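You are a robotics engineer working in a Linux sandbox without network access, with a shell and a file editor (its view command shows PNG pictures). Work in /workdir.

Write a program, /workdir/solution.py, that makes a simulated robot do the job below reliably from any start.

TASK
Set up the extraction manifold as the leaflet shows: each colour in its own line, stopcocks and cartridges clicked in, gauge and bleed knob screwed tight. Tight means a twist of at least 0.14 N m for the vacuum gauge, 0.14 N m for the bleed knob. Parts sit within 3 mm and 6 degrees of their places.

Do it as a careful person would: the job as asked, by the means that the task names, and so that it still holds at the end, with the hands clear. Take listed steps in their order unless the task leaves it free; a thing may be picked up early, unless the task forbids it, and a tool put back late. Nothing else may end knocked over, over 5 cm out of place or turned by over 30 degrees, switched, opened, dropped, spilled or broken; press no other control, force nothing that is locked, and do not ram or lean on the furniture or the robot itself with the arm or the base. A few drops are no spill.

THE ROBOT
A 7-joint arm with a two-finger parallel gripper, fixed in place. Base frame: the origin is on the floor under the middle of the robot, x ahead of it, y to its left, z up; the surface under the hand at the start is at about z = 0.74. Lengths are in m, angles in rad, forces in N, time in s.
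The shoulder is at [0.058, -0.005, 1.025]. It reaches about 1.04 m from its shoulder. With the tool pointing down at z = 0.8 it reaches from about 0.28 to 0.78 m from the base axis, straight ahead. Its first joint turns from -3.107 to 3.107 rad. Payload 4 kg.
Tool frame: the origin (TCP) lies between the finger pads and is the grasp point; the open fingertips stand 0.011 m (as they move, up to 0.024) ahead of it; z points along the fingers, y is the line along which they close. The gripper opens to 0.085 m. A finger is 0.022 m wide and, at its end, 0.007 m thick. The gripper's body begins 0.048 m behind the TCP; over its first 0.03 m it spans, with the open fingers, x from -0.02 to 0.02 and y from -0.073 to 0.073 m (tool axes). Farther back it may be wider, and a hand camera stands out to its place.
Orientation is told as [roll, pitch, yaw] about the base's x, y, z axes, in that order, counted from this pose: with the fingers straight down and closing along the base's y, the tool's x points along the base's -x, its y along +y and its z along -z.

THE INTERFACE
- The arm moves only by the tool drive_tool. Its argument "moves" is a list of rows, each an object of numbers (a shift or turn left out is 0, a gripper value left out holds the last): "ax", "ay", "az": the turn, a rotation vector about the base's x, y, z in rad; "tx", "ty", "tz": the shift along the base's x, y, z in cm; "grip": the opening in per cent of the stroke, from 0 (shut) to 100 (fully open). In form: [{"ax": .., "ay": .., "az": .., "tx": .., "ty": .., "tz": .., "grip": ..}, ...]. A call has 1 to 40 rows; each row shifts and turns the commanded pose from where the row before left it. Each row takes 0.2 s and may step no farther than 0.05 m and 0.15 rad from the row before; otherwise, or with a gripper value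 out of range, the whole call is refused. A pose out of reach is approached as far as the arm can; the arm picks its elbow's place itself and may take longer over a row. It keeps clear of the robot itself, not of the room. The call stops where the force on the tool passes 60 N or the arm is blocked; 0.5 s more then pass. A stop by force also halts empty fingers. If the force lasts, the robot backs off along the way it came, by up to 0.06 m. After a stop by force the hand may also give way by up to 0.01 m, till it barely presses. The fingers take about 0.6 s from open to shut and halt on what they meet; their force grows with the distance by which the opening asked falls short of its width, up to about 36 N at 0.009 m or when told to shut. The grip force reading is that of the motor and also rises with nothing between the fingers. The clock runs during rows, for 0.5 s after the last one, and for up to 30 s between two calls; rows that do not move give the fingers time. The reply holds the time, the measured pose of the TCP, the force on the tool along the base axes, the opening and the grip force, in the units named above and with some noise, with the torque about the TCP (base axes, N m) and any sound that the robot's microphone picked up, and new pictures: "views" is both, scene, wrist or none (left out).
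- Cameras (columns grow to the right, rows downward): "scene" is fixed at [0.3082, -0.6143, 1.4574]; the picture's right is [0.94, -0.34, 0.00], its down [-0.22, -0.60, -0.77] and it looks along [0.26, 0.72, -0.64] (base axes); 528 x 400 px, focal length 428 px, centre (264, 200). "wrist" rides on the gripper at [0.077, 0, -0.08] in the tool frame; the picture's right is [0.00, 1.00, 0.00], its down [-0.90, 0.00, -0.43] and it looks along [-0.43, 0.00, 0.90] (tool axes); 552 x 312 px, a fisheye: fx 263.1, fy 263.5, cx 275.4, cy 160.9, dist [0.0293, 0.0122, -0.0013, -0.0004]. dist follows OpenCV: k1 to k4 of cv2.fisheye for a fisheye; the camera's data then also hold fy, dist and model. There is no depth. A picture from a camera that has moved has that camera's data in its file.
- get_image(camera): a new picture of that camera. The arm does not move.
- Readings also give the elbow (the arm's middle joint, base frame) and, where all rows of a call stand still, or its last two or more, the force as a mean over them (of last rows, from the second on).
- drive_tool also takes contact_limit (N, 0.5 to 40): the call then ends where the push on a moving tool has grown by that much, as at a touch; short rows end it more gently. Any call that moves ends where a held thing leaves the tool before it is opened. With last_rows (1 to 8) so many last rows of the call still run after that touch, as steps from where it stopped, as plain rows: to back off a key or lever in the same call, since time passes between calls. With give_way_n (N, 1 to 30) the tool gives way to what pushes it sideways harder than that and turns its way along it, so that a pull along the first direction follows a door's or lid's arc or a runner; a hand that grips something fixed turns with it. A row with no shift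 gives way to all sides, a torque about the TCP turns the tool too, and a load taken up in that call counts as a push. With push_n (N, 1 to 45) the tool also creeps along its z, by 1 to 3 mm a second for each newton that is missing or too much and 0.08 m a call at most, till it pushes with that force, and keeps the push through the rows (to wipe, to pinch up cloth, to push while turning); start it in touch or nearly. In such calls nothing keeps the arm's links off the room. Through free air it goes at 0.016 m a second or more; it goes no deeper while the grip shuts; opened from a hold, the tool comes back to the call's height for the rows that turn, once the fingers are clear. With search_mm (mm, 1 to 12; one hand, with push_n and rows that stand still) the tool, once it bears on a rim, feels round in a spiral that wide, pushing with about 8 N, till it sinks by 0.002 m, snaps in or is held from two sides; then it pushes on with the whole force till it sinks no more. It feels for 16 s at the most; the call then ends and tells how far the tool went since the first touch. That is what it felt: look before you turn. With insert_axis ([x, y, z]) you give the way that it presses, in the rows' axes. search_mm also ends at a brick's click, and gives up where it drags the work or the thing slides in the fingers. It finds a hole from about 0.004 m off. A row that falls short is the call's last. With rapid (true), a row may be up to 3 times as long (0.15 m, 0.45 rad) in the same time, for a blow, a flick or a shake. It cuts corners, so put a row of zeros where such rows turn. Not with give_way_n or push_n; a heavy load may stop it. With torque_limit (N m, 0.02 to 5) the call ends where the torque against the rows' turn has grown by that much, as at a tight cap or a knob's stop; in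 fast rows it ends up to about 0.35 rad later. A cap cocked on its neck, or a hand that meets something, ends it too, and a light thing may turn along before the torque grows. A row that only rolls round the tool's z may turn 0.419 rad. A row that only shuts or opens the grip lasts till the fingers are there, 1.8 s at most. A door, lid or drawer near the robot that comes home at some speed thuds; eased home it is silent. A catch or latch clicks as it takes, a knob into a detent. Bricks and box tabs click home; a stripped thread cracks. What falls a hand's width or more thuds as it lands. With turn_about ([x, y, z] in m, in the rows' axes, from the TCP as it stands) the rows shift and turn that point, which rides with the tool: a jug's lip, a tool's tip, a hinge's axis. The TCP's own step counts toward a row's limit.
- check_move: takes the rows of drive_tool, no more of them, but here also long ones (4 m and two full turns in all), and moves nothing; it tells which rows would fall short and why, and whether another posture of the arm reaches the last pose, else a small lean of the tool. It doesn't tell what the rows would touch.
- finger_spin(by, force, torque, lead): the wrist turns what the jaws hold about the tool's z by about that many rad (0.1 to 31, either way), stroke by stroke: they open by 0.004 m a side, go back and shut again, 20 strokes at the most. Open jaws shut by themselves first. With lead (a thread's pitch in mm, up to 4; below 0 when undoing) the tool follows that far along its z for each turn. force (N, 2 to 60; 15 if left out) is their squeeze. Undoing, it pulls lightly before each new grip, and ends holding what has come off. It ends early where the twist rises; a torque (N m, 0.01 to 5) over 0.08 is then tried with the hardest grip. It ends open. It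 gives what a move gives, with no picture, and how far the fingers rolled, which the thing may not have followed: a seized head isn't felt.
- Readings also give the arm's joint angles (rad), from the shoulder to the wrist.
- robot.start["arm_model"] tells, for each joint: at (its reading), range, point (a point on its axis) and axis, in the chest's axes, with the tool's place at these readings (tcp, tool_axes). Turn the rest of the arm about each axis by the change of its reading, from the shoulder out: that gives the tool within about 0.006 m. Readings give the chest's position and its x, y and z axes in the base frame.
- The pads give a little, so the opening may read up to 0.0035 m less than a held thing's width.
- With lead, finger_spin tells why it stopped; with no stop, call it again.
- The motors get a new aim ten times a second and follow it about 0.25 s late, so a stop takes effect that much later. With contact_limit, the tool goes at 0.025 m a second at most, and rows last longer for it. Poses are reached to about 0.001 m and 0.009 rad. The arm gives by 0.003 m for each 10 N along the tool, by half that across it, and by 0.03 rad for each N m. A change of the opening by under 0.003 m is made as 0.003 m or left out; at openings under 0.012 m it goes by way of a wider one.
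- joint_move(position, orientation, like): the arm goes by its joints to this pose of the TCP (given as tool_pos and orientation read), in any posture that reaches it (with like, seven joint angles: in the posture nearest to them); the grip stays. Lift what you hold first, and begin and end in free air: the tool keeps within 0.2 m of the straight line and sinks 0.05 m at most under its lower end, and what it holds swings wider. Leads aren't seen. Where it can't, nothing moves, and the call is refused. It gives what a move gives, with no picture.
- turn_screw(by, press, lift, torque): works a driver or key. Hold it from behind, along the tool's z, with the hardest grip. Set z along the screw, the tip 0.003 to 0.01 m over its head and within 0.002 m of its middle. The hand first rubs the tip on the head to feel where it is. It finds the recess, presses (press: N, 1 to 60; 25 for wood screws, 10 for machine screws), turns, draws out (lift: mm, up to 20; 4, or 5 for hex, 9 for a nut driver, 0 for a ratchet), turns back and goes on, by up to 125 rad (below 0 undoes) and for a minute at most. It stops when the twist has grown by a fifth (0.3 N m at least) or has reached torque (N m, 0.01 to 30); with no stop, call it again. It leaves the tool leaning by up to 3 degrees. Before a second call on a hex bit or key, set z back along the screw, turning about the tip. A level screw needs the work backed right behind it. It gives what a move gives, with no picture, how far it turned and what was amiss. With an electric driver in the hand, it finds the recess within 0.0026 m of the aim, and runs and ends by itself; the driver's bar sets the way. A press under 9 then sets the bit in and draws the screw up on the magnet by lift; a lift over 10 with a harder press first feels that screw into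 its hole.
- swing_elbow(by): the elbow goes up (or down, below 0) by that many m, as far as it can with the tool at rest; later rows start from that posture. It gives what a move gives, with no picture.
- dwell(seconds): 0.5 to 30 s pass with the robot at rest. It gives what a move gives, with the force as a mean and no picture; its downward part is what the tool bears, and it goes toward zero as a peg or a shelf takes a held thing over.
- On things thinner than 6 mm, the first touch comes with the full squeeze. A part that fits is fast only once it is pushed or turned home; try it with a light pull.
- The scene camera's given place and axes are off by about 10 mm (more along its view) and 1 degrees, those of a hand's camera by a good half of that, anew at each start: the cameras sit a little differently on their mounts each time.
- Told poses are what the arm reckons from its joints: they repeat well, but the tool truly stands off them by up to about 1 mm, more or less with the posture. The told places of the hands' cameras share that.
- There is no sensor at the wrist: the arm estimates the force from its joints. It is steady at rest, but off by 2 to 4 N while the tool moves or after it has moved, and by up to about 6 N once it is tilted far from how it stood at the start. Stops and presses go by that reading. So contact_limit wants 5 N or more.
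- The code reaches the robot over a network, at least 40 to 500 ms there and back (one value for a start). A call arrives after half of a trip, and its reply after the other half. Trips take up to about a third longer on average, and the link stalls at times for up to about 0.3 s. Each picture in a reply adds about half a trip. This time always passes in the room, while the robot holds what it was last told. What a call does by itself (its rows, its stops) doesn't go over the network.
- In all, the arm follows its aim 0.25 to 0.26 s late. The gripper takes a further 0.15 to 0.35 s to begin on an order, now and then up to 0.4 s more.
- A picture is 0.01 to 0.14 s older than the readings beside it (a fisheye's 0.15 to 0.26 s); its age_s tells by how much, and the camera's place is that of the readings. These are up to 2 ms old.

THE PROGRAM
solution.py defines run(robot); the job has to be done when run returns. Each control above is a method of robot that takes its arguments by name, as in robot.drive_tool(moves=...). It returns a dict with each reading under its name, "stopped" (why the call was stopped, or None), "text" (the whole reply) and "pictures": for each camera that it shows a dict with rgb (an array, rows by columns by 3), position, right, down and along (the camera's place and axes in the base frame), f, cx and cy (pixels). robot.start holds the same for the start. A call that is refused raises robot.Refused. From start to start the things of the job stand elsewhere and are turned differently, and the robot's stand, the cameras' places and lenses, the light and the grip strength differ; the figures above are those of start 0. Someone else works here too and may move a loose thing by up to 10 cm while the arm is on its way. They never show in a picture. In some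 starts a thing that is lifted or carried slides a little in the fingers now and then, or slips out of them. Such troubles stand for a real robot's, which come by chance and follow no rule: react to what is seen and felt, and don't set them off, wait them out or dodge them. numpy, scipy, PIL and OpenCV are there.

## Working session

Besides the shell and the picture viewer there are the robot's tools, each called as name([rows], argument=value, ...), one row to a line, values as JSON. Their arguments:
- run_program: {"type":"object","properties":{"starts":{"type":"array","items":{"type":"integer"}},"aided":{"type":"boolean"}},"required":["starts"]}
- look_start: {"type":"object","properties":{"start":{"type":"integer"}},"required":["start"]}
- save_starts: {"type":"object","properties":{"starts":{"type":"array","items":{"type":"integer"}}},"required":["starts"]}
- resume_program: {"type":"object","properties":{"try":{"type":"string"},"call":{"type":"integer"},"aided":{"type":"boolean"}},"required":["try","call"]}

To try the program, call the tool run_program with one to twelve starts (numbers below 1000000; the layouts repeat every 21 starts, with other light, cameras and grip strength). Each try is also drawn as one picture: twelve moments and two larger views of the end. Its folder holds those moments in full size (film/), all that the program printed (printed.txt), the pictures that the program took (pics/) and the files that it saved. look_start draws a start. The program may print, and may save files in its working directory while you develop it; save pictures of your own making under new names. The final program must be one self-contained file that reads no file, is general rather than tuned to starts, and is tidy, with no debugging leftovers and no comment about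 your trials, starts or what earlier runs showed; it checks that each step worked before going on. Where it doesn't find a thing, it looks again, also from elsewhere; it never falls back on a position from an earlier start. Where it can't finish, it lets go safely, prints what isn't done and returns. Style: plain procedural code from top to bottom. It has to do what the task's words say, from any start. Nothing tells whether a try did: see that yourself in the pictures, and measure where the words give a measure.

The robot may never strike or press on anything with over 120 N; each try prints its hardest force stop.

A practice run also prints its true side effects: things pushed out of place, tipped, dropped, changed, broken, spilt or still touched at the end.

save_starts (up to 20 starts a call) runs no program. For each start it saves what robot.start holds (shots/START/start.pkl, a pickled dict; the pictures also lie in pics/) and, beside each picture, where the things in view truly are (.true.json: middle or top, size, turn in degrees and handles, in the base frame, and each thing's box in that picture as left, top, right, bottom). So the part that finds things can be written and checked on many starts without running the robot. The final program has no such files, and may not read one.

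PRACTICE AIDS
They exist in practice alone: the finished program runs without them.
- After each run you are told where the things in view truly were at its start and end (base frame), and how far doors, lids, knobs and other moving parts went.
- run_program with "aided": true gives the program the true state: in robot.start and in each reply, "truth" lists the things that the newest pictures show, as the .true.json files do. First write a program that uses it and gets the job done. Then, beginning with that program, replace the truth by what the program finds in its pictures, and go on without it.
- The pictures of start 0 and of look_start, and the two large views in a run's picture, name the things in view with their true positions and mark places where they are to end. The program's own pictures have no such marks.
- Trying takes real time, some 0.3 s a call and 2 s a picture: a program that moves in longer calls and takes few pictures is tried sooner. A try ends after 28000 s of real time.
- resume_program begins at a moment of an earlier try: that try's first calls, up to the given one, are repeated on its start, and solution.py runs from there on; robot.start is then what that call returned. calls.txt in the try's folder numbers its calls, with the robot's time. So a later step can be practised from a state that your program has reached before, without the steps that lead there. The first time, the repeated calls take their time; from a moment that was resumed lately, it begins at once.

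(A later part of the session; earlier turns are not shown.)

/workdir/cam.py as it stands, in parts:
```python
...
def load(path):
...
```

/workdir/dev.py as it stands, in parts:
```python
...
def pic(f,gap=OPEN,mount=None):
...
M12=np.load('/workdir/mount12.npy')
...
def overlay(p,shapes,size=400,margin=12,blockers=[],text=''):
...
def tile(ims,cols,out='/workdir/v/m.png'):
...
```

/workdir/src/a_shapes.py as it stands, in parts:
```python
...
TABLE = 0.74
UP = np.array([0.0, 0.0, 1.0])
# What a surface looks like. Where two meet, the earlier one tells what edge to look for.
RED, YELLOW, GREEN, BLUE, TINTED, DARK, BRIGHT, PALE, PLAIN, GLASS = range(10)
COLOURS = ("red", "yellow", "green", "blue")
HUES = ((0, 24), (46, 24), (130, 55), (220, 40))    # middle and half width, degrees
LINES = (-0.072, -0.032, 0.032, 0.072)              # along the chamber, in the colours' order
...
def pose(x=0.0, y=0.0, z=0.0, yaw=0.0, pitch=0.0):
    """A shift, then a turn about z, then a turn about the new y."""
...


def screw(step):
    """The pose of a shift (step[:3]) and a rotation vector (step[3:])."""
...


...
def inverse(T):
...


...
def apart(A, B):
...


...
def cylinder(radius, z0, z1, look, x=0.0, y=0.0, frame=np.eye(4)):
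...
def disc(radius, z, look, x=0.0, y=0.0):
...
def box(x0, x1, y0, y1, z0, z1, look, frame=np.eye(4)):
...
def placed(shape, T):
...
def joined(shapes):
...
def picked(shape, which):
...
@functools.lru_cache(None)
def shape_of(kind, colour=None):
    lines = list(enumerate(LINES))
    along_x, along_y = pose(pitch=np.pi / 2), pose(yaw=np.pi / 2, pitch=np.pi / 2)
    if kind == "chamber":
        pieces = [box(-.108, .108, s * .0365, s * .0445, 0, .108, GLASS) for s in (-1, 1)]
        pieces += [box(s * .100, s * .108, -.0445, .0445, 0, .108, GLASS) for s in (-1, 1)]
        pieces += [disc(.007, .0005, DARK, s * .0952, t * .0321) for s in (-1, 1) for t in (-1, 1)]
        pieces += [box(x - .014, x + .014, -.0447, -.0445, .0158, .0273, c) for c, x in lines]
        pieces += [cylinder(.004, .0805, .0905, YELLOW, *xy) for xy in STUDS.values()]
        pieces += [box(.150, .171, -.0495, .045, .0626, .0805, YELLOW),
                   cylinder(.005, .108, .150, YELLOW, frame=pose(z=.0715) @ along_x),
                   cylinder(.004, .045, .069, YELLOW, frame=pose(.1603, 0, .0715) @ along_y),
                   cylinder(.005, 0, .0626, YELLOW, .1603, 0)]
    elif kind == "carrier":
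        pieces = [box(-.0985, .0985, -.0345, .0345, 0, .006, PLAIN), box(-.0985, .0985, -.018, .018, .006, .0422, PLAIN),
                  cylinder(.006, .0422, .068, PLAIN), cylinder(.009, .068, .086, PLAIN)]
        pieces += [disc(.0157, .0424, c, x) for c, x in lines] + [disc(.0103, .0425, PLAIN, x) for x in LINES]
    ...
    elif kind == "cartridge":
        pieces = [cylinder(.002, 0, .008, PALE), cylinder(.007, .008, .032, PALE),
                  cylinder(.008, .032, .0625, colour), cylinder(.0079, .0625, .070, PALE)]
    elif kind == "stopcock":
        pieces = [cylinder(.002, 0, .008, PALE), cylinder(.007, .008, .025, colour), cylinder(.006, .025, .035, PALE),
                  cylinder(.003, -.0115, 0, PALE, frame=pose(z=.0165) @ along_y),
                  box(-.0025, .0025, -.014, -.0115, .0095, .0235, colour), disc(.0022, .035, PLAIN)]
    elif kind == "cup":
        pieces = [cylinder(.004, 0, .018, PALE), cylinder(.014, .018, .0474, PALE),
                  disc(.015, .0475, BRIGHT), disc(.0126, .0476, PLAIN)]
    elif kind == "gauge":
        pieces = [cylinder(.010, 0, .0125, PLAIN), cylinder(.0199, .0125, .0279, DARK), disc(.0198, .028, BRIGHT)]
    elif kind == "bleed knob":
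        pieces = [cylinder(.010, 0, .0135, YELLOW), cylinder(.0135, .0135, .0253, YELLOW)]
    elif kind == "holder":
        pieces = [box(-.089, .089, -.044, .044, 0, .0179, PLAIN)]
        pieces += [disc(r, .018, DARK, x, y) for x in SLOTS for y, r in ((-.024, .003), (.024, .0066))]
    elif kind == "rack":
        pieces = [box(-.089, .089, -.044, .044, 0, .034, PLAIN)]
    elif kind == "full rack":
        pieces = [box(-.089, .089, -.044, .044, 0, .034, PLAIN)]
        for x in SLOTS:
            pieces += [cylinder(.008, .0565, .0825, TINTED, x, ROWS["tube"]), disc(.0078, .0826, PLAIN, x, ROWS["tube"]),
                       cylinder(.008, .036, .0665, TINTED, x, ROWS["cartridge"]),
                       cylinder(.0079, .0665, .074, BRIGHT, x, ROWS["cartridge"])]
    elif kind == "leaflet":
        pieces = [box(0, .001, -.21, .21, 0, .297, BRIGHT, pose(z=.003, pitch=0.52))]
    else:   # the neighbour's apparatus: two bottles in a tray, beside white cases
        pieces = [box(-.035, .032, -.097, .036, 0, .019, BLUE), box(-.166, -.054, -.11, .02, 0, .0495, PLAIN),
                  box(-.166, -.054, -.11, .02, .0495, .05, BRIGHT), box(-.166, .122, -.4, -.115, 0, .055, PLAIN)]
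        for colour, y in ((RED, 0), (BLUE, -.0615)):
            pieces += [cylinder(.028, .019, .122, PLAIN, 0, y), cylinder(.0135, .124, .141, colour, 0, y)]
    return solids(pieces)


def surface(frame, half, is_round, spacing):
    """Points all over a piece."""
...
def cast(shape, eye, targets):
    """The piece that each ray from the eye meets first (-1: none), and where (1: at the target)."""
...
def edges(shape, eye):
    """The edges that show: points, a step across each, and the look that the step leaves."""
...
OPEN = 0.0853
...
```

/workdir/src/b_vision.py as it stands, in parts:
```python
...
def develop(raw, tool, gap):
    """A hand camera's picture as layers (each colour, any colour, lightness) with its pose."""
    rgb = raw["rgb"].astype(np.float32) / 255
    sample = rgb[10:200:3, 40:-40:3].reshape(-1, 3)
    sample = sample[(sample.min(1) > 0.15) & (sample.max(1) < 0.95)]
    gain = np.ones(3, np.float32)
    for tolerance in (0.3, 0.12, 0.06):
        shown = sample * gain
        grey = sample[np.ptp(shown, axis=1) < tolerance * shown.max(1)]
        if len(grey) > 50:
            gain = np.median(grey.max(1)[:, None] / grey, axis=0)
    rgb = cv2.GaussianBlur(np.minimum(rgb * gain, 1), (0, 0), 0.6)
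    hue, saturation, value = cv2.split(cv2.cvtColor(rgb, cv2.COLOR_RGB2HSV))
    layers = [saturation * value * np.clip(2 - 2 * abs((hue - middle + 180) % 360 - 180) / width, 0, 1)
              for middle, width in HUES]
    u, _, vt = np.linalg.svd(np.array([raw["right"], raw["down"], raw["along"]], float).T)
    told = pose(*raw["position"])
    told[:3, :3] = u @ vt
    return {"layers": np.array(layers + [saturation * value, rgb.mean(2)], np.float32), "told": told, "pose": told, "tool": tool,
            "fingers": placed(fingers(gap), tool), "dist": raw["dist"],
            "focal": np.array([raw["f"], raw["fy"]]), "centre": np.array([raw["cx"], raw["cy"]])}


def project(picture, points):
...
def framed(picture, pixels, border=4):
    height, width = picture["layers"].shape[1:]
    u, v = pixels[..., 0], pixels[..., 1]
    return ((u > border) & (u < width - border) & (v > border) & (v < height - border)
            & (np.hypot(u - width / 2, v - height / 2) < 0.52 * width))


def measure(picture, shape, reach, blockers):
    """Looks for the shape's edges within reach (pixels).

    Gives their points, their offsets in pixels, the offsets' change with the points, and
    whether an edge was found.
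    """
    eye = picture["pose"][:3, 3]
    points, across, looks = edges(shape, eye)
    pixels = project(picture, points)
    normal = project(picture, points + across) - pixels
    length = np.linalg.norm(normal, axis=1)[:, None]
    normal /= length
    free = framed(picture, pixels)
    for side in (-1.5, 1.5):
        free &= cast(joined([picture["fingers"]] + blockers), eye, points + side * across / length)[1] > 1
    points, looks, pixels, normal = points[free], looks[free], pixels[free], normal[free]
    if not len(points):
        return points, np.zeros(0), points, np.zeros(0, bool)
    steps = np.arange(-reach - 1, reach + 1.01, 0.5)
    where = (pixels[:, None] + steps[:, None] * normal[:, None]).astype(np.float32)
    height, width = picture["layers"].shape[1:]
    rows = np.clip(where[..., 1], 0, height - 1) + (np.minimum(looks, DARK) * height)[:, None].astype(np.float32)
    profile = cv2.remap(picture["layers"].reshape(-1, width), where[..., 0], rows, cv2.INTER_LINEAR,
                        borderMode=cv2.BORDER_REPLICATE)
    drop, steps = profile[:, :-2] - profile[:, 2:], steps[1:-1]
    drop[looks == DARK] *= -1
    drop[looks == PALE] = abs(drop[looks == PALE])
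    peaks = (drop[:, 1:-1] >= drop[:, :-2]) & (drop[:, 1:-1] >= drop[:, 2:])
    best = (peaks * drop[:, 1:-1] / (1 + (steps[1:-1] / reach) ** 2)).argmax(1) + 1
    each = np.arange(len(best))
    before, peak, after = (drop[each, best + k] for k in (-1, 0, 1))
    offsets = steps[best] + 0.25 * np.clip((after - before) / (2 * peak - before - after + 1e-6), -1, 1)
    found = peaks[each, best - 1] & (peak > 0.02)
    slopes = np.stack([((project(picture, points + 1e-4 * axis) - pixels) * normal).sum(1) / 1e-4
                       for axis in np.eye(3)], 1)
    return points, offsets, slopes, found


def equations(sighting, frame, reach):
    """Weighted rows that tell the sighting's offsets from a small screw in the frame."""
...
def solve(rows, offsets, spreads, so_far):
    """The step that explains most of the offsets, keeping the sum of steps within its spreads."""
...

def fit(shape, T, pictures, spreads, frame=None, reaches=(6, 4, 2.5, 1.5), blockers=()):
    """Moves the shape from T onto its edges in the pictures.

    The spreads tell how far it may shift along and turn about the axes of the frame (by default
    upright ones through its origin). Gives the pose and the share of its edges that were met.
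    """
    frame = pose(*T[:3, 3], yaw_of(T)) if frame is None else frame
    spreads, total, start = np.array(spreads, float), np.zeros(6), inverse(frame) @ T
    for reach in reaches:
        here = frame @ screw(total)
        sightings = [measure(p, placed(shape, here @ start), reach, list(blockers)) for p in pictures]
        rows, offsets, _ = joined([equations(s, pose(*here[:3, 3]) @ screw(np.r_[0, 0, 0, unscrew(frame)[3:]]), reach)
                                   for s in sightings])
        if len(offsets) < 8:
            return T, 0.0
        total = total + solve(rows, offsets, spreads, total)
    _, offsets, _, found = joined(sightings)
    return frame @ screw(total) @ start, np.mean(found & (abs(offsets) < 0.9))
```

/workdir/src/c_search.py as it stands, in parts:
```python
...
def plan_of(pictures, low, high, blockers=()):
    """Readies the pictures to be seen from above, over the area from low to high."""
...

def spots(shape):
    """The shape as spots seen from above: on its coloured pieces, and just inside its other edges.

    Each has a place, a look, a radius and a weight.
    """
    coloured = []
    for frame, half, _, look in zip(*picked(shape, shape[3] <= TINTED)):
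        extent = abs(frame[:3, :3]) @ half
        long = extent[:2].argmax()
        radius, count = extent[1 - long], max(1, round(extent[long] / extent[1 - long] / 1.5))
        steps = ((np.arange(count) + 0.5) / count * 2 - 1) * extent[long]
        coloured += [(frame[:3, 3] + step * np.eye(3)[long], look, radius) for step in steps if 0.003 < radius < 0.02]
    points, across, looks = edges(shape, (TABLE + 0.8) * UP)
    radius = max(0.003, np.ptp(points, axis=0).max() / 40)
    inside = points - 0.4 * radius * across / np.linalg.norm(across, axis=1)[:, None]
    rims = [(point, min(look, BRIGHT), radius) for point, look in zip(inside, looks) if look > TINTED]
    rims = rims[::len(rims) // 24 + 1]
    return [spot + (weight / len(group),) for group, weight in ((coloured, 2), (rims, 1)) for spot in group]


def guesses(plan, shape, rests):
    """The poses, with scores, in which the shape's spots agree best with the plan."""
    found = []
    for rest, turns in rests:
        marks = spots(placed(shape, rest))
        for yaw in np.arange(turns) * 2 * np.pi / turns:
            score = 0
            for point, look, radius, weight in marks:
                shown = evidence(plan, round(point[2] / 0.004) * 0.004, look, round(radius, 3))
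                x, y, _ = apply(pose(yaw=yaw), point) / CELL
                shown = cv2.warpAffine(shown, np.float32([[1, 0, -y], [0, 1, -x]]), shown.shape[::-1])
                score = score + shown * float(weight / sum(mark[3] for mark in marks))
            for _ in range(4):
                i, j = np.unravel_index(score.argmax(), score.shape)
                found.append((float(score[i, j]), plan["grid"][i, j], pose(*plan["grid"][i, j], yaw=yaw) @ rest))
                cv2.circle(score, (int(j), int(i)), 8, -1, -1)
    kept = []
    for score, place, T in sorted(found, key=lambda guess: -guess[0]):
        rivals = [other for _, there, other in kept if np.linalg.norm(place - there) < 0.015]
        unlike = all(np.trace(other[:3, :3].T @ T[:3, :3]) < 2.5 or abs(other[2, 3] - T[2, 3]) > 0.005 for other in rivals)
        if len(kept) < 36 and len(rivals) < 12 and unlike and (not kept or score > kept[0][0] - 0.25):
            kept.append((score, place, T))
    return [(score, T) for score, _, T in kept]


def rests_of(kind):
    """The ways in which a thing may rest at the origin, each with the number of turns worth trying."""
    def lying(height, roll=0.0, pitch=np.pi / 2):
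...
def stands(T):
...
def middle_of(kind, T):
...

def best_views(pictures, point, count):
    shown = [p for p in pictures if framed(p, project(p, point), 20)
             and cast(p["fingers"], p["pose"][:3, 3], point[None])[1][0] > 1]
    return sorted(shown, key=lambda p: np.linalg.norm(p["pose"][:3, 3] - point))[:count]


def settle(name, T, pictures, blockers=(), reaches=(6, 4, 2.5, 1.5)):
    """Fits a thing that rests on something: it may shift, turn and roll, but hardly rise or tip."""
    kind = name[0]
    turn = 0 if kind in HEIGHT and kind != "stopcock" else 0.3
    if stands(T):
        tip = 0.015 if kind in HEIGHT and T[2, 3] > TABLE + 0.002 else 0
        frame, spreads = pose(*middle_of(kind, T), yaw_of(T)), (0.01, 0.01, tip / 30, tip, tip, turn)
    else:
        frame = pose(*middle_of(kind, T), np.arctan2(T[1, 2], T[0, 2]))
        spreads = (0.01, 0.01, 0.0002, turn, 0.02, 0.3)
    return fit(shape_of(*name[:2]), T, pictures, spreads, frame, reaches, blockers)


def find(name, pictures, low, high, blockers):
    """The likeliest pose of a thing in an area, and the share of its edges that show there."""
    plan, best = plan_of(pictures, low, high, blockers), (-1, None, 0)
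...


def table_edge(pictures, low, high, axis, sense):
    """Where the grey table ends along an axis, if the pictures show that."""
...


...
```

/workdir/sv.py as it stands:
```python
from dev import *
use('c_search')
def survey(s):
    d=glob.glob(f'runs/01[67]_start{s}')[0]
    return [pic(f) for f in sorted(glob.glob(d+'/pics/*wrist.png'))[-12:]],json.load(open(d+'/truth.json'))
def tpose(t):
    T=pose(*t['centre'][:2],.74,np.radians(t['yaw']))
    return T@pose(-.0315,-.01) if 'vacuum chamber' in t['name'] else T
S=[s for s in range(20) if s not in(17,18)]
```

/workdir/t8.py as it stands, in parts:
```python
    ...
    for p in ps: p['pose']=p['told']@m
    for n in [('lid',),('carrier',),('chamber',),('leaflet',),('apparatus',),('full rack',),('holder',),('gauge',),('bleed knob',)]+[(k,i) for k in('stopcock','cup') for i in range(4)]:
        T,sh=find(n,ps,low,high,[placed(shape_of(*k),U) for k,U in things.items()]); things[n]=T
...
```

View /workdir/v/m.png

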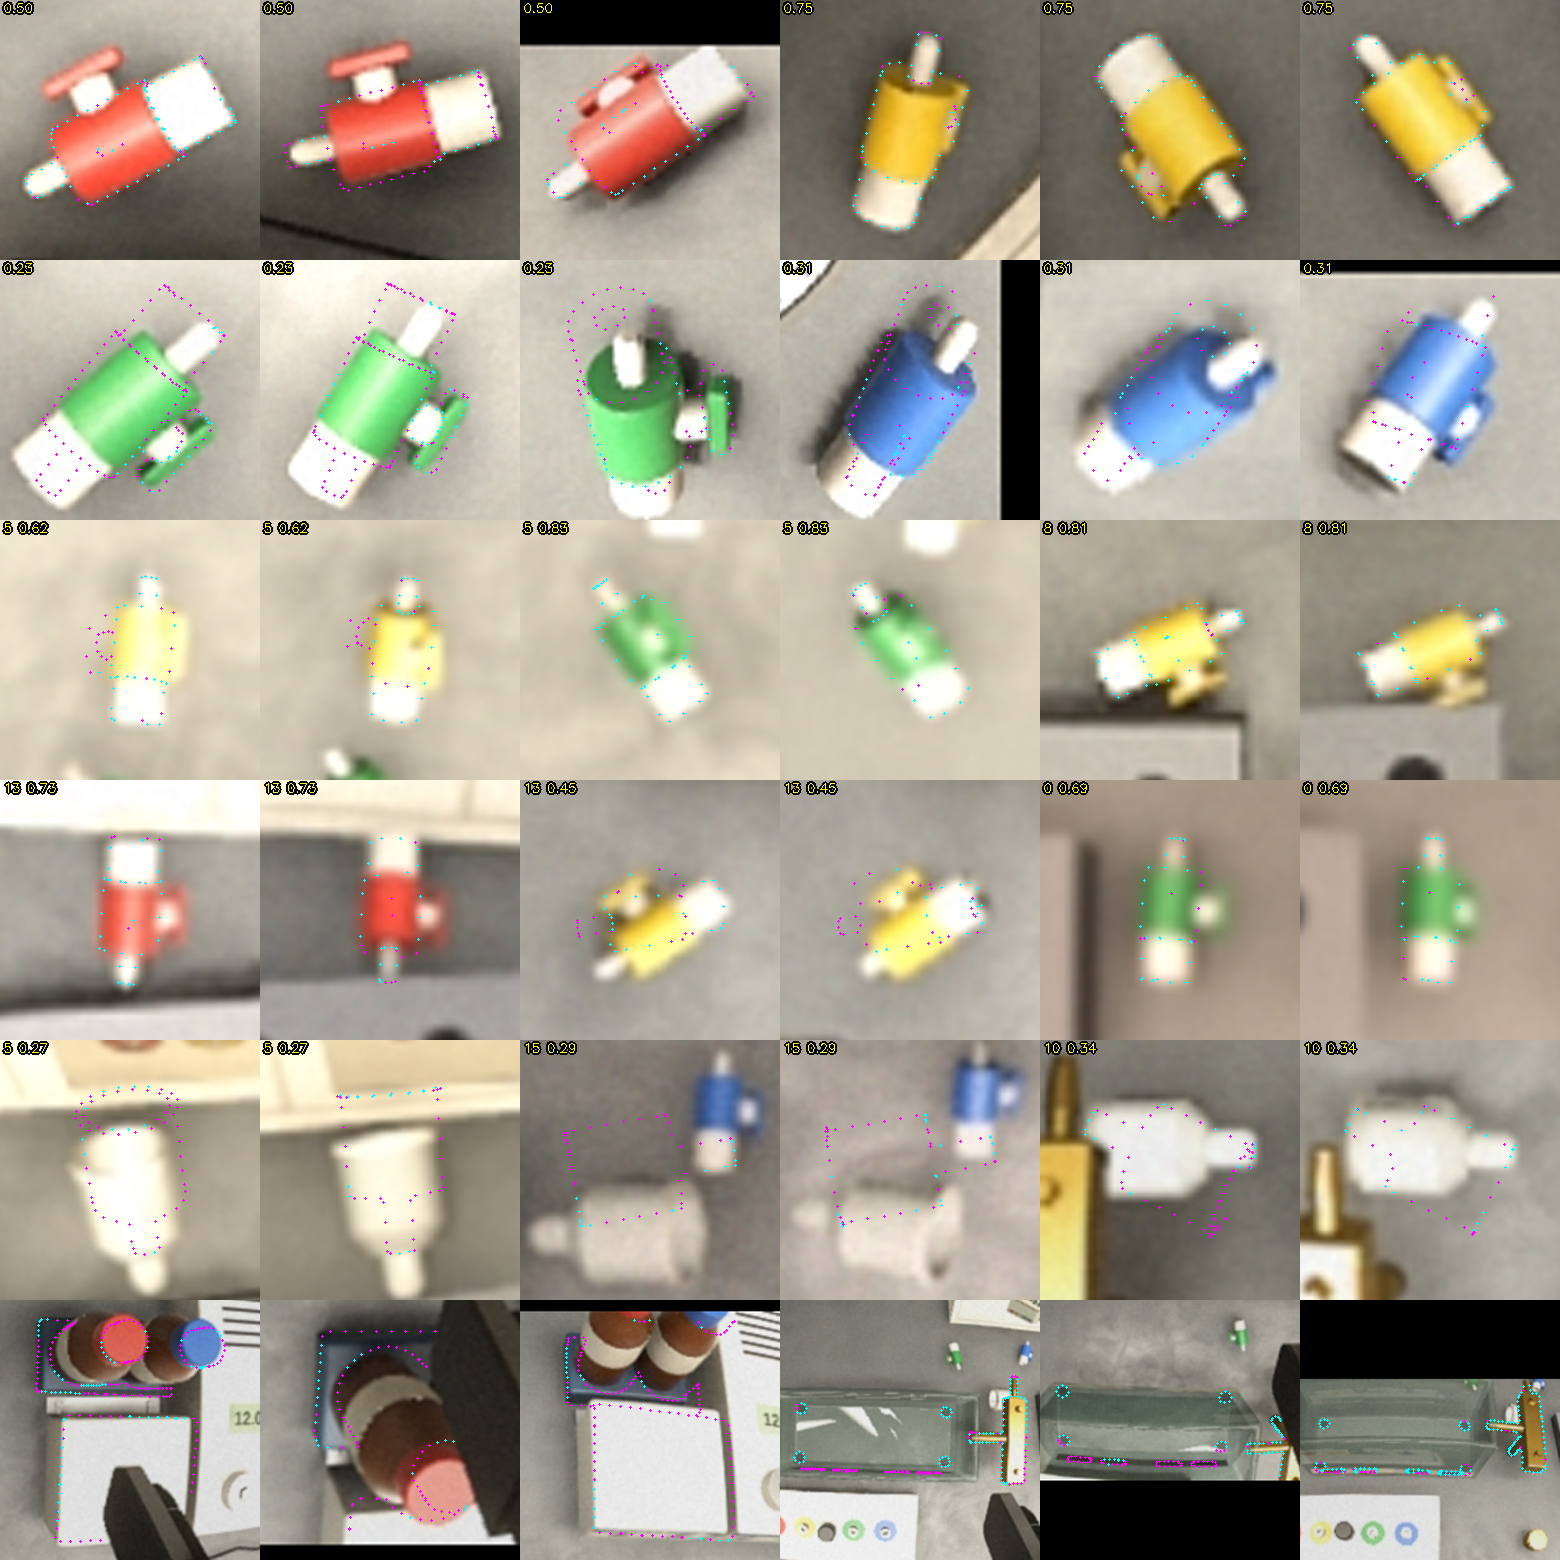

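```bash
cd /workdir && python3 - <<'E'
s=open('/workdir/src/c_search.py').read()
a=s.index('def spots'); b=s.index('def guesses')
s=s[:a]+'''def spots(shape):
    """The shape as spots seen from above: on coloured and pale pieces, and inside bright and dark rims.

    Each has a place, a look, a radius and a weight.
    """
    coloured, pale = [], []
    for frame, half, _, look in zip(*picked(shape, (shape[3] <= TINTED) | (shape[3] == PALE))):
        extent = abs(frame[:3, :3]) @ half
        long = extent[:2].argmax()
        radius, count = extent[1 - long], max(1, round(extent[long] / extent[1 - long] / 1.5))
        for step in ((np.arange(count) + 0.5) / count * 2 - 1) * extent[long]:
            if 0.0015 < radius < 0.02:
                spot = frame[:3, 3] + step * np.eye(3)[long], min(look, BRIGHT), max(radius, 0.003)
                (pale if look == PALE else coloured).append(spot)
    points, across, looks = edges(shape, (TABLE + 0.8) * UP)
    radius = max(0.003, np.ptp(points, axis=0).max() / 40)
    inside = points - 0.4 * radius * across / np.linalg.norm(across, axis=1)[:, None]
    rims = [(point, look, radius) for point, look in zip(inside, looks) if look in (DARK, BRIGHT)]
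    groups = (coloured, 2), (pale, min(len(pale) / 3, 1)), (rims[::len(rims) // 24 + 1], min(len(rims) / 12, 1.5))
    return [spot + (weight / len(group),) for group, weight in groups for spot in group]


'''+s[b:]
s=s.replace("len(kept) < 36 and len(rivals) < 12","len(kept) < 24 and len(rivals) < 4")
s=s.replace("def settle(name, T, pictures, blockers=(), reaches=(6, 4, 2.5, 1.5)):","def settle(name, T, pictures, blockers=()):").replace("spreads, frame, reaches, blockers)","spreads, frame, blockers)")
a=s.index('def find'); b=s.index('def table_edge')
s=s[:a]+'''def likeliest(name, tried, pictures, blockers):
    """The best of some guesses after each was fitted, and the share of its edges that were met."""
    best = (-1, None, 0)
    for score, T in tried:
        views = best_views(pictures, middle_of(name[0], T), 3)
        if views:
            T, share = settle(name, T, views, blockers)
            best = max(best, (score / 2 + share, T, share), key=lambda entry: entry[0])
    return best[1:]


def recognise(name, T, pictures, blockers):
    """Fits a thing near T. One that lies is also tried end for end, and in its other ways of lying."""
    tried = [(0, T)]
    if not stands(T):
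        x, y, _ = middle_of(name[0], T)
        tried += [(0, pose(x, y, yaw=np.arctan2(T[1, 2], T[0, 2]) + flip) @ rest)
                  for rest, _ in rests_of(name[0]) if not stands(rest) for flip in (0, np.pi)]
    return likeliest(name, tried, pictures, blockers)


def find(name, pictures, low, high, blockers):
    """The likeliest pose of a thing in an area, and the share of its edges that show there."""
    tried = guesses(plan_of(pictures, low, high, blockers), shape_of(*name[:2]), rests_of(name[0]))
    T, share = likeliest(name, tried, pictures, blockers)
    return (T, share) if T is None else recognise(name, T, pictures, blockers)


'''+s[b:]
open('/workdir/src/c_search.py','w').write(s)
s=open('/workdir/src/b_vision.py').read()
s=s.replace("drop[looks == PALE] = abs(drop[looks == PALE])","drop[looks == PALE] = np.maximum(drop, -0.25 * drop)[looks == PALE]")
s=s.replace("(peak > 0.02)","(peak > 0.025)")
a=s.index('def fit(')
s=s[:a]+'''def fit(shape, T, pictures, spreads, frame, blockers):
    """Moves the shape from T onto its edges in the pictures.

    The spreads tell how far it may shift along and turn about the axes of the frame. Gives the
    pose and the share of its edges that were met.
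    """
    spreads, total, start = np.array(spreads, float), np.zeros(6), inverse(frame) @ T
    pixel = min(apart(picture["pose"], frame) / picture["focal"][0] for picture in pictures)
    for reach in np.clip(np.round(np.array([0.007, 0.005, 0.003, 0.0015, 0]) / pixel), 1.5, 12):
        here = frame @ screw(total)
        sightings = [measure(picture, placed(shape, here @ start), reach, list(blockers)) for picture in pictures]
        rows, offsets, _ = joined([equations(s, frame @ pose(*total[:3]), reach) for s in sightings])
        if len(offsets) < 8:
            return T, 0.0
        total = total + solve(rows, offsets, spreads, total)
    _, offsets, _, found = joined(sightings)
    return frame @ screw(total) @ start, np.mean(found & (abs(offsets) < 0.9))
'''
open('/workdir/src/b_vision.py','w').write(s)
s=open('/workdir/src/a_shapes.py').read()
s=s.replace('''        pieces += [box(x - .014, x + .014, -.0447, -.0445, .0158, .0273, c) for c, x in lines]
''','''        pieces += [box(x - .014, x + .014, -.0447, -.0446, .0158, .0273, c) for c, x in lines]
        pieces += [box(-.09, .09, -.0445, -.044, .013, .030, PLAIN)]
''')
s=s.replace('''[cylinder(.004, 0, .018, PALE), cylinder(.014, .018, .0474, PALE),
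                  disc(.015, .0475, BRIGHT), disc(.0126, .0476, PLAIN)]''','''[cylinder(.0042, 0, .015, PALE), cylinder(.009, .015, .019, PALE), cylinder(.014, .019, .0474, PALE),
                  disc(.015, .0475, BRIGHT), disc(.0126, .0476, PLAIN)]''')
open('/workdir/src/a_shapes.py','w').write(s)
E
export OMP_NUM_THREADS=1; (python3 t8.py 0 1 2 3 4 5 6 7 8 > v/a.txt &  python3 t8.py 9 10 11 12 13 14 15 16 19 > v/b.txt; wait); cat v/a.txt v/b.txt | sed 's/lid.*|cha/cha/'
```

```text
0 cha 0.39 8|lea 0.60|app 0.29|ful 0.46|hol 0.55|gau 0.52|ble 0.21|sto 0.85 11/-1|sto 0.23 221|sto 0.70 14/0|sto 0.63 157|cup 0.55 8|cup 0.53 11|cup 0.48 9|cup 0.44 8 38s
1 cha 0.48 7|lea 0.85|app 0.27|ful 0.57|hol 0.94|gau 0.75|ble 0.32|sto 0.84 6/-1|sto 0.23 163|sto 0.82 7/1|sto 0.77 93|cup 0.66 8|cup 0.63 9|cup 0.61 8|cup 0.60 7 37s
2 cha 0.40 3|lea 0.73|app 0.33|ful 0.45|hol 0.79|gau 0.48|ble 0.32|sto 0.65 0/1|sto 0.67 3/-1|sto 0.67 7/0|sto 0.82 34|cup 0.45 5|cup 0.45 5|cup 0.35 5|cup 0.28 435 L 38s
3 cha 0.40 3|lea 0.84|app 0.27|ful 0.56|hol 0.98|gau 0.64|ble 0.44|sto 0.71 9/0|sto 0.83 5/0|sto 0.78 8/0|sto 0.78 78|cup 0.76 5|cup 0.69 5|cup 0.65 5|cup 0.62 5 36s
4 cha 0.58 4|lea 0.78|app 0.30|ful 0.53|hol 1.00|gau 0.72|ble 0.72|sto 0.87 5/0|sto 0.69 6/0|sto 0.77 4/0|sto 0.87 45|cup 0.79 4|cup 0.62 4|cup 0.60 5|cup 0.55 5 32s
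5 cha 0.56 3|lea 0.94|app 0.30|ful 0.60|hol 0.98|gau 0.66|ble 0.39|sto 0.83 1/0|sto 0.84 3/-179|sto 0.84 2/-179|sto 0.82 126|cup 0.63 3|cup 0.66 3|cup 0.62 4|cup 0.44 306 L 31s
6 cha 0.40 8|lea 0.93|app 0.33|ful 0.53|hol 0.77|gau 0.47|ble 0.49|sto 0.83 10/1|sto 0.68 7/0|sto 0.43 8/-19|sto 0.71 137|cup 0.66 6|cup 0.51 7|cup 0.41 6|cup 0.43 5 30s
7 cha 0.51 1|lea 0.94|app 0.26|ful 0.57|hol 0.79|gau 0.41|ble 0.56|sto 0.77 6/0|sto 0.68 0/-2|sto 0.73 0/0|sto 0.70 53|cup 0.69 3|cup 0.50 3|cup 0.43 2|cup 0.45 3 32s
8 cha 0.41 4|lea 0.68|app 0.36|ful 0.52|hol 0.91|gau 0.60|ble 0.38|sto 0.82 0/-2|sto 0.33 115|sto 0.84 8/0|sto 0.82 129|cup 0.69 2|cup 0.80 2|cup 0.66 3|cup 0.60 3 31s
9 cha 0.78 8|lea 0.85|app 0.37|ful 0.53|hol 0.96|gau 0.82|ble 0.59|sto 0.79 8/0|sto 0.85 5/0|sto 0.82 6/0|sto 0.82 48|cup 0.80 7|cup 0.74 8|cup 0.68 8|cup 0.67 7 37s
10 cha 0.82 3|lea 0.96|app 0.24|ful 0.63|hol 1.00|gau 0.87|ble 0.46|sto 0.72 5/0|sto 0.78 6/1|sto 0.73 4/0|sto 0.80 103|cup 0.79 2|cup 0.75 2|cup 0.76 2|cup 0.55 3 L 38s
11 cha 0.71 8|lea 0.68|app 0.24|ful 0.57|hol 0.98|gau 0.69|ble 0.50|sto 0.85 7/0|sto 0.81 11/1|sto 0.77 5/0|sto 0.74 74|cup 0.79 7|cup 0.75 6|cup 0.71 7|cup 0.66 7 37s
12 cha 0.82 6|lea 0.82|app 0.28|ful 0.57|hol 0.92|gau 0.64|ble 0.38|sto 0.83 9/1|sto 0.81 3/0|sto 0.75 1/-1|sto 0.79 238|cup 0.73 7|cup 0.72 6|cup 0.74 5|cup 0.66 5 38s
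13 cha 0.77 9|lea 0.61|app 0.33|ful 0.50|hol 0.90|gau 0.51|ble 0.48|sto 0.85 10/0|sto 0.85 4/0|sto 0.55 4/0|sto 0.69 88|cup 0.61 8|cup 0.61 6|cup 0.49 7|cup 0.49 5 32s
14 cha 0.58 6|lea 0.79|app 0.38|ful 0.61|hol 0.92|gau 0.69|ble 0.55|sto 0.80 10/177|sto 0.84 10/-1|sto 0.79 9/0|sto 0.77 84|cup 0.70 7|cup 0.67 7|cup 0.63 6|cup 0.52 6 32s
15 cha 0.76 3|lea 0.68|app 0.29|ful 0.54|hol 0.89|gau 0.67|ble 0.61|sto 0.80 5/0|sto 0.76 5/0|sto 0.68 4/0|sto 0.73 140|cup 0.72 4|cup 0.66 3|cup 0.63 3|cup 0.53 3 L 33s
16 cha 0.71 2|lea 0.76|app 0.38|ful 0.56|hol 0.99|gau 0.72|ble 0.49|sto 0.84 0/0|sto 0.88 4/0|sto 0.78 4/-1|sto 0.86 52|cup 0.74 3|cup 0.68 2|cup 0.62 2|cup 0.62 3 30s
19 cha 0.77 5|lea 0.89|app 0.37|ful 0.59|hol 0.99|gau 0.59|ble 0.57|sto 0.71 7/0|sto 0.72 6/1|sto 0.73 5/0|sto 0.73 87|cup 0.69 5|cup 0.67 3|cup 0.59 4|cup 0.49 3 31s
```

```bash
cd /workdir && python3 - <<'E'
s=open('/workdir/src/c_search.py').read()
a=s.index('def best_views'); b=s.index('def settle')
s=s[:a]+'''def best_views(pictures, point, count):
    """The nearest pictures that show the point. Those from straight above come later, as tops glare there."""
    def drawback(picture):
        way = picture["pose"][:3, 3] - point
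        return np.linalg.norm(way) * (1.3 if way[2] > 0.93 * np.linalg.norm(way) else 1)

    shown = [p for p in pictures if framed(p, project(p, point), 20)
             and cast(p["fingers"], p["pose"][:3, 3], point[None])[1][0] > 1]
    return sorted(shown, key=drawback)[:count]


'''+s[b:]
open('/workdir/src/c_search.py','w').write(s)
E
sed -i "s/('holder',),('gauge',),('bleed knob',)\]+\[(k,i) for k in('stopcock','cup') for i in range(4)\]/('holder',)]+[('stopcock',i) for i in range(4)]+[('gauge',),('bleed knob',)]+[('cup',i) for i in range(4)]/" t8.py
export OMP_NUM_THREADS=1; (python3 t8.py 0 1 2 > v/a.txt &  python3 t8.py 5 6 8 > v/b.txt; wait); cat v/a.txt v/b.txt | sed 's/lid.*|cha/cha/'
cat > t9.py <<'E'
from sv import *
ims=[]
for s in (2,5,0):
    ps,tr=survey(s); things,m,x0,y0=pickle.load(open(f'v/things{s}.pkl','rb'))
    for p in ps: p['pose']=p['told']@m
    for t in tr:
        if 'cup' in t['name'] and min(np.linalg.norm(middle_of('cup',things['cup',i])-t['centre']) for i in range(4))>.02:
            q=np.array(t['centre']); bl=[placed(shape_of(*k[:2]),U) for k,U in things.items() if k!=('cup',3)]
            T,sh=find(('cup',0),ps,q[:2]-.03,q[:2]+.03,bl); print(s,t,y0,sh,T[:3,3],[round(g[0],2) for g in guesses(plan_of(ps,q[:2]-.03,q[:2]+.03,bl),shape_of('cup'),rests_of('cup'))][:5],[(round(g[0],2),g[1][:2,3].round(2)) for g in guesses(plan_of(ps,(x0+.02,y0-1.1),(x0+.66,y0-.01),bl),shape_of('cup'),rests_of('cup'))][::4])
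            for p in best_views(ps,q,3): ims.append(overlay(p,[placed(shape_of('cup'),T)],size=260,margin=15,text='%d %.2f'%(s,sh)))
    for p in best_views(ps,things['bleed knob',][:3,3],3): ims.append(overlay(p,[placed(shape_of('bleed knob'),things['bleed knob',])],size=260))
tile(ims,6)
E
python3 t9.py
```

```text
0 cha 0.53 9|lea 0.72|app 0.29|ful 0.38|hol 0.67|sto 0.59 11/0|sto 0.69 7/0|sto 0.47 15/-1|sto 0.61 157|gau 0.54|ble 0.45|cup 0.61 8|cup 0.47 11|cup 0.48 9|cup 0.44 8 31s
1 cha 0.56 8|lea 0.89|app 0.26|ful 0.64|hol 0.90|sto 0.66 7/1|sto 0.65 5/-1|sto 0.80 6/-1|sto 0.70 94|gau 0.77|ble 0.79|cup 0.71 7|cup 0.65 7|cup 0.65 8|cup 0.64 8 29s
2 cha 0.40 2|lea 0.86|app 0.34|ful 0.47|hol 0.82|sto 0.68 1/0|sto 0.61 3/0|sto 0.68 7/0|sto 0.69 34|gau 0.53|ble 0.42|cup 0.50 3|cup 0.24 3|cup 0.39 5|cup 0.28 435 L 32s
5 cha 0.48 3|lea 0.87|app 0.30|ful 0.61|hol 0.97|sto 0.65 0/1|sto 0.72 3/179|sto 0.78 1/-179|sto 0.79 126|gau 0.84|ble 0.39|cup 0.69 3|cup 0.75 4|cup 0.58 4|cup 0.44 306 L 31s
6 cha 0.72 8|lea 0.86|app 0.35|ful 0.60|hol 0.82|sto 0.67 10/1|sto 0.61 7/0|sto 0.44 9/-24|sto 0.65 136|gau 0.47|ble 0.45|cup 0.66 6|cup 0.53 8|cup 0.48 8|cup 0.47 199 L 29s
8 cha 0.55 5|lea 0.81|app 0.36|ful 0.50|hol 0.96|sto 0.68 1/0|sto 0.75 7/0|sto 0.67 7/0|sto 0.80 129|gau 0.73|ble 0.52|cup 0.73 4|cup 0.66 3|cup 0.61 3|cup 0.69 2 30s
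2 {'name': 'sample cup', 'centre': [0.432, -0.022, 0.764], 'size': [0.029, 0.029, 0.048], 'yaw': 119.0, 'tilt': 0, 'foot_top_z': [0.74, 0.788]} 0.53 0.3087248322147651 [ 0.4284 -0.0226  0.74  ] [0.53, 0.45, 0.34, 0.33, 0.31] [(0.63, array([0.9 , 0.04])), (0.54, array([ 0.43, -0.02])), (0.48, array([0.93, 0.  ])), (0.47, array([0.85, 0.04])), (0.45, array([0.9 , 0.01])), (0.44, array([0.9 , 0.02]))]
5 {'name': 'sample cup', 'centre': [0.687, -0.248, 0.754], 'size': [0.029, 0.029, 0.048], 'yaw': -65.0, 'tilt': 65, 'foot_top_z': [0.726, 0.783]} 0.52 0.48255813953488375 [ 0.6692 -0.2527  0.743 ] [0.57, 0.56, 0.53, 0.52, 0.52] [(0.71, array([ 0.85, -0.  ])), (0.54, array([0.9 , 0.01])), (0.51, array([ 0.67, -0.25])), (0.5, array([0.9 , 0.01])), (0.49, array([ 0.9 , -0.04])), (0.48, array([ 0.85, -0.03]))]
```

View /workdir/v/m.png

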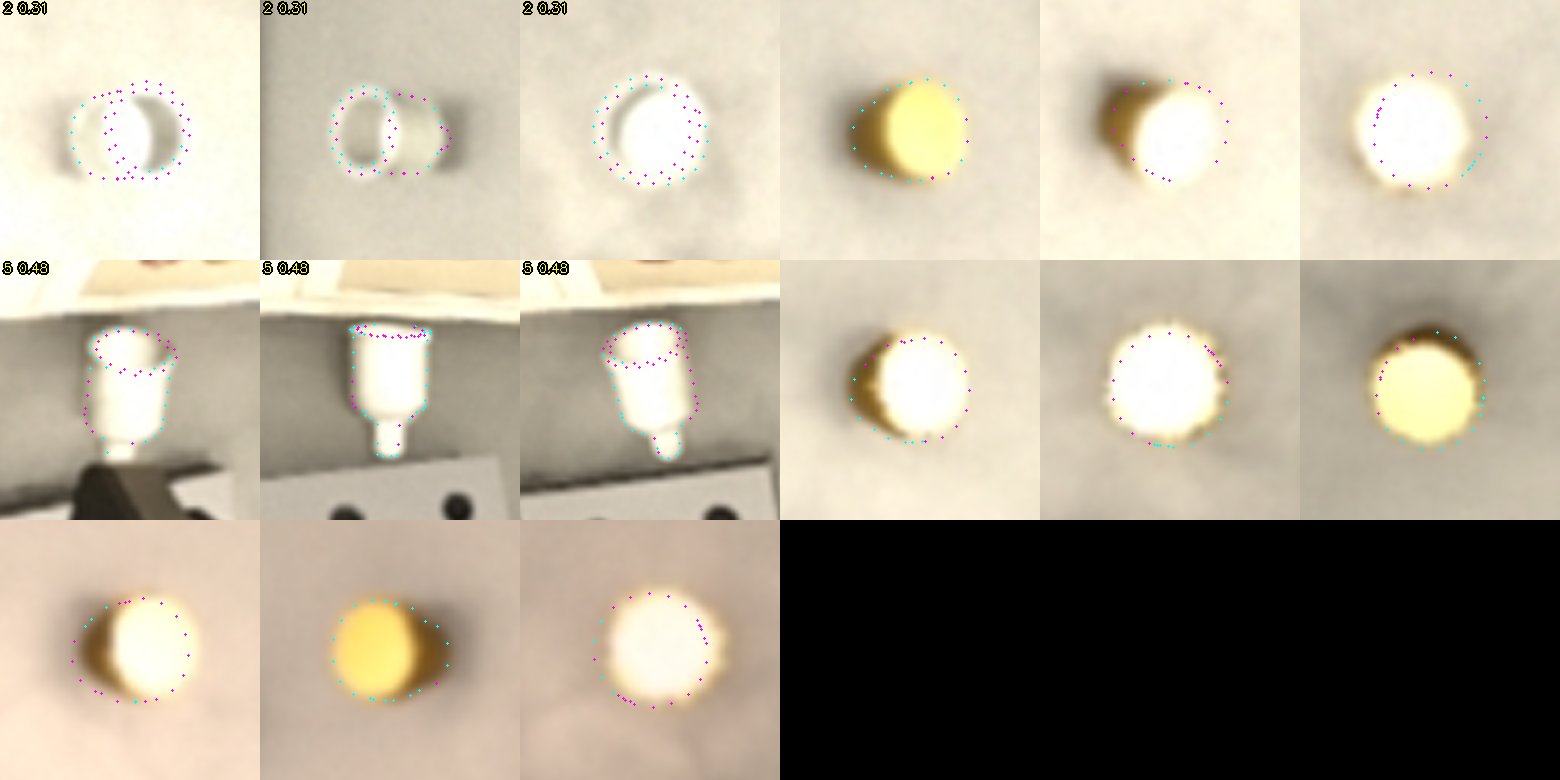

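```bash
cd /workdir && python3 - <<'E'
s=open('/workdir/src/a_shapes.py').read()
s=s.replace("RED, YELLOW, GREEN, BLUE, TINTED, DARK, BRIGHT, PALE, PLAIN, GLASS = range(10)","RED, YELLOW, GREEN, BLUE, BRASS, TINTED, DARK, BRIGHT, PALE, PLAIN, GLASS = range(11)")
s=s.replace("HUES = ((0, 24), (46, 24), (130, 55), (220, 40))    #","HUES = ((0, 24), (46, 24), (130, 55), (220, 40), (42, 30))  #")
a=s.index('def shape_of'); s=s[:a]+s[a:].replace("YELLOW","BRASS")
s=s.replace("BRIGHT, pose(z=.003, pitch=0.52))]","BRIGHT, pose(z=.003, pitch=0.52)),\n                  box(.002, .16, -.21, .21, 0, .002, PLAIN)]")
open('/workdir/src/a_shapes.py','w').write(s)
s=open('/workdir/src/b_vision.py').read()
a=s.index("    height, width = picture[\"layers\"].shape[1:]\n    rows = np.clip"); b=s.index("    peaks = ")
s=s[:a]+'''    profiles = np.array([cv2.remap(layer, where, None, cv2.INTER_LINEAR, borderMode=cv2.BORDER_REPLICATE)
                         for layer in picture["layers"]])
    drops, steps, each = profiles[..., :-2] - profiles[..., 2:], steps[1:-1], np.arange(len(points))
    drop = drops[np.minimum(looks, DARK), each]
    drop[looks == DARK] *= -1
    drop[looks == PALE] = np.maximum(drop, -0.25 * drop)[looks == PALE]
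    drop[looks == BRASS] = np.maximum(drop, 0.6 * drops[DARK])[looks == BRASS]
'''+s[b:]
s=s.replace("    each = np.arange(len(best))\n","")
s=s.replace('''    for side in (-1.5, 1.5):
        free &= cast(joined([picture["fingers"]] + blockers), eye, points + side * across / length)[1] > 1
''','''    blockers = in_front(joined([picture["fingers"]] + blockers), eye, points)
    for side in (-1.5, 1.5):
        free &= cast(blockers, eye, points + side * across / length)[1] > 1
''')
s=s.replace('''def measure(picture''','''def in_front(shape, eye, points):
    """The opaque pieces that might hide some of the points, and the first piece in any case."""
    middle = points.mean(0)
    way, offsets = middle - eye, shape[0][:, :3, 3] - eye
    aside = offsets - np.clip(offsets @ way / (way @ way), 0, 1)[:, None] * way
    near = np.linalg.norm(aside, axis=1) < np.linalg.norm(shape[1], axis=1) + np.linalg.norm(points - middle, axis=1).max()
    near[0] = True
    return picked(shape, near & (shape[3] != GLASS))


def measure(picture''')
s=s.replace("    points, across, looks = edges(shape, eye)\n    pixels","    points, across, looks = edges(shape, eye)\n    if not len(points):\n        return points, np.zeros(0), points, np.zeros(0, bool)\n    pixels")
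open('/workdir/src/b_vision.py','w').write(s)
E
cat > t9.py <<'E'
from dev import *
ims=[]
fs=[(glob.glob('runs/016_start12/pics/*wrist.png')+glob.glob('runs/017_start12/pics/*wrist.png'))[3],]
for f,gap in [(sorted(glob.glob('runs/017_start12/pics/*wrist.png'))[-3],OPEN)]+[(f,None) for f in sorted(glob.glob('runs/015_start12/pics/*wrist.png'))[-9:-1:3]]:
    j=json.load(open(f.replace('.png','.json'))); print(f,{k:v for k,v in j.items() if k not in('position','right','down','along','dist')})
p=pic(sorted(glob.glob('runs/017_start12/pics/*wrist.png'))[-3],OPEN,M12)
im=cv2.resize(np.clip(p['rgb'][:,:,::-1]*2.2,0,255).astype(np.uint8),None,fx=3,fy=3,interpolation=cv2.INTER_CUBIC)
for piece in zip(*p['fingers']):
    px=project(p,surface(*piece[:3],.005))*3+1; cv2.polylines(im,[cv2.convexHull(px.round().astype(np.int32))],1,(255,0,255),1)
cv2.imwrite('v/m.png',im[560:])
E
python3 t9.py; cat runs/015_start12/printed.txt | cut -c1-150 | grep -n jaws
```

```text
runs/017_start12/pics/015_wrist.png {'f': 263.1, 'cx': 275.4, 'cy': 160.9, 'fy': 263.5, 'model': 'fisheye', 'age_s': 0.238}
runs/015_start12/pics/118_wrist.png {'f': 263.1, 'cx': 275.4, 'cy': 160.9, 'fy': 263.5, 'model': 'fisheye', 'age_s': 0.236}
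runs/015_start12/pics/122_wrist.png {'f': 263.1, 'cx': 275.4, 'cy': 160.9, 'fy': 263.5, 'model': 'fisheye', 'age_s': 0.245}
runs/015_start12/pics/130_wrist.png {'f': 263.1, 'cx': 275.4, 'cy': 160.9, 'fy': 263.5, 'model': 'fisheye', 'age_s': 0.243}
1:jaws 0.022 0.022 0.1 [-0.7, 0.6, 2.0]
9:jaws 0 0.0119 42.2 [-1.2, 0.6, 1.1]
17:jaws 0.024 0.0238 0.0 [-1.9, 0.5, 1.7]
22:jaws 0 0.0158 42.3 [-0.7, 0.1, 1.6]
34:jaws 0.024 0.0245 0.1 [-0.6, 0.6, 1.4]
41:jaws 0.024 0.0281 20.2 [-0.8, 0.3, 0.5]
52:jaws 0.04 0.0403 0.1 [-0.5, -0.2, -0.1]
```

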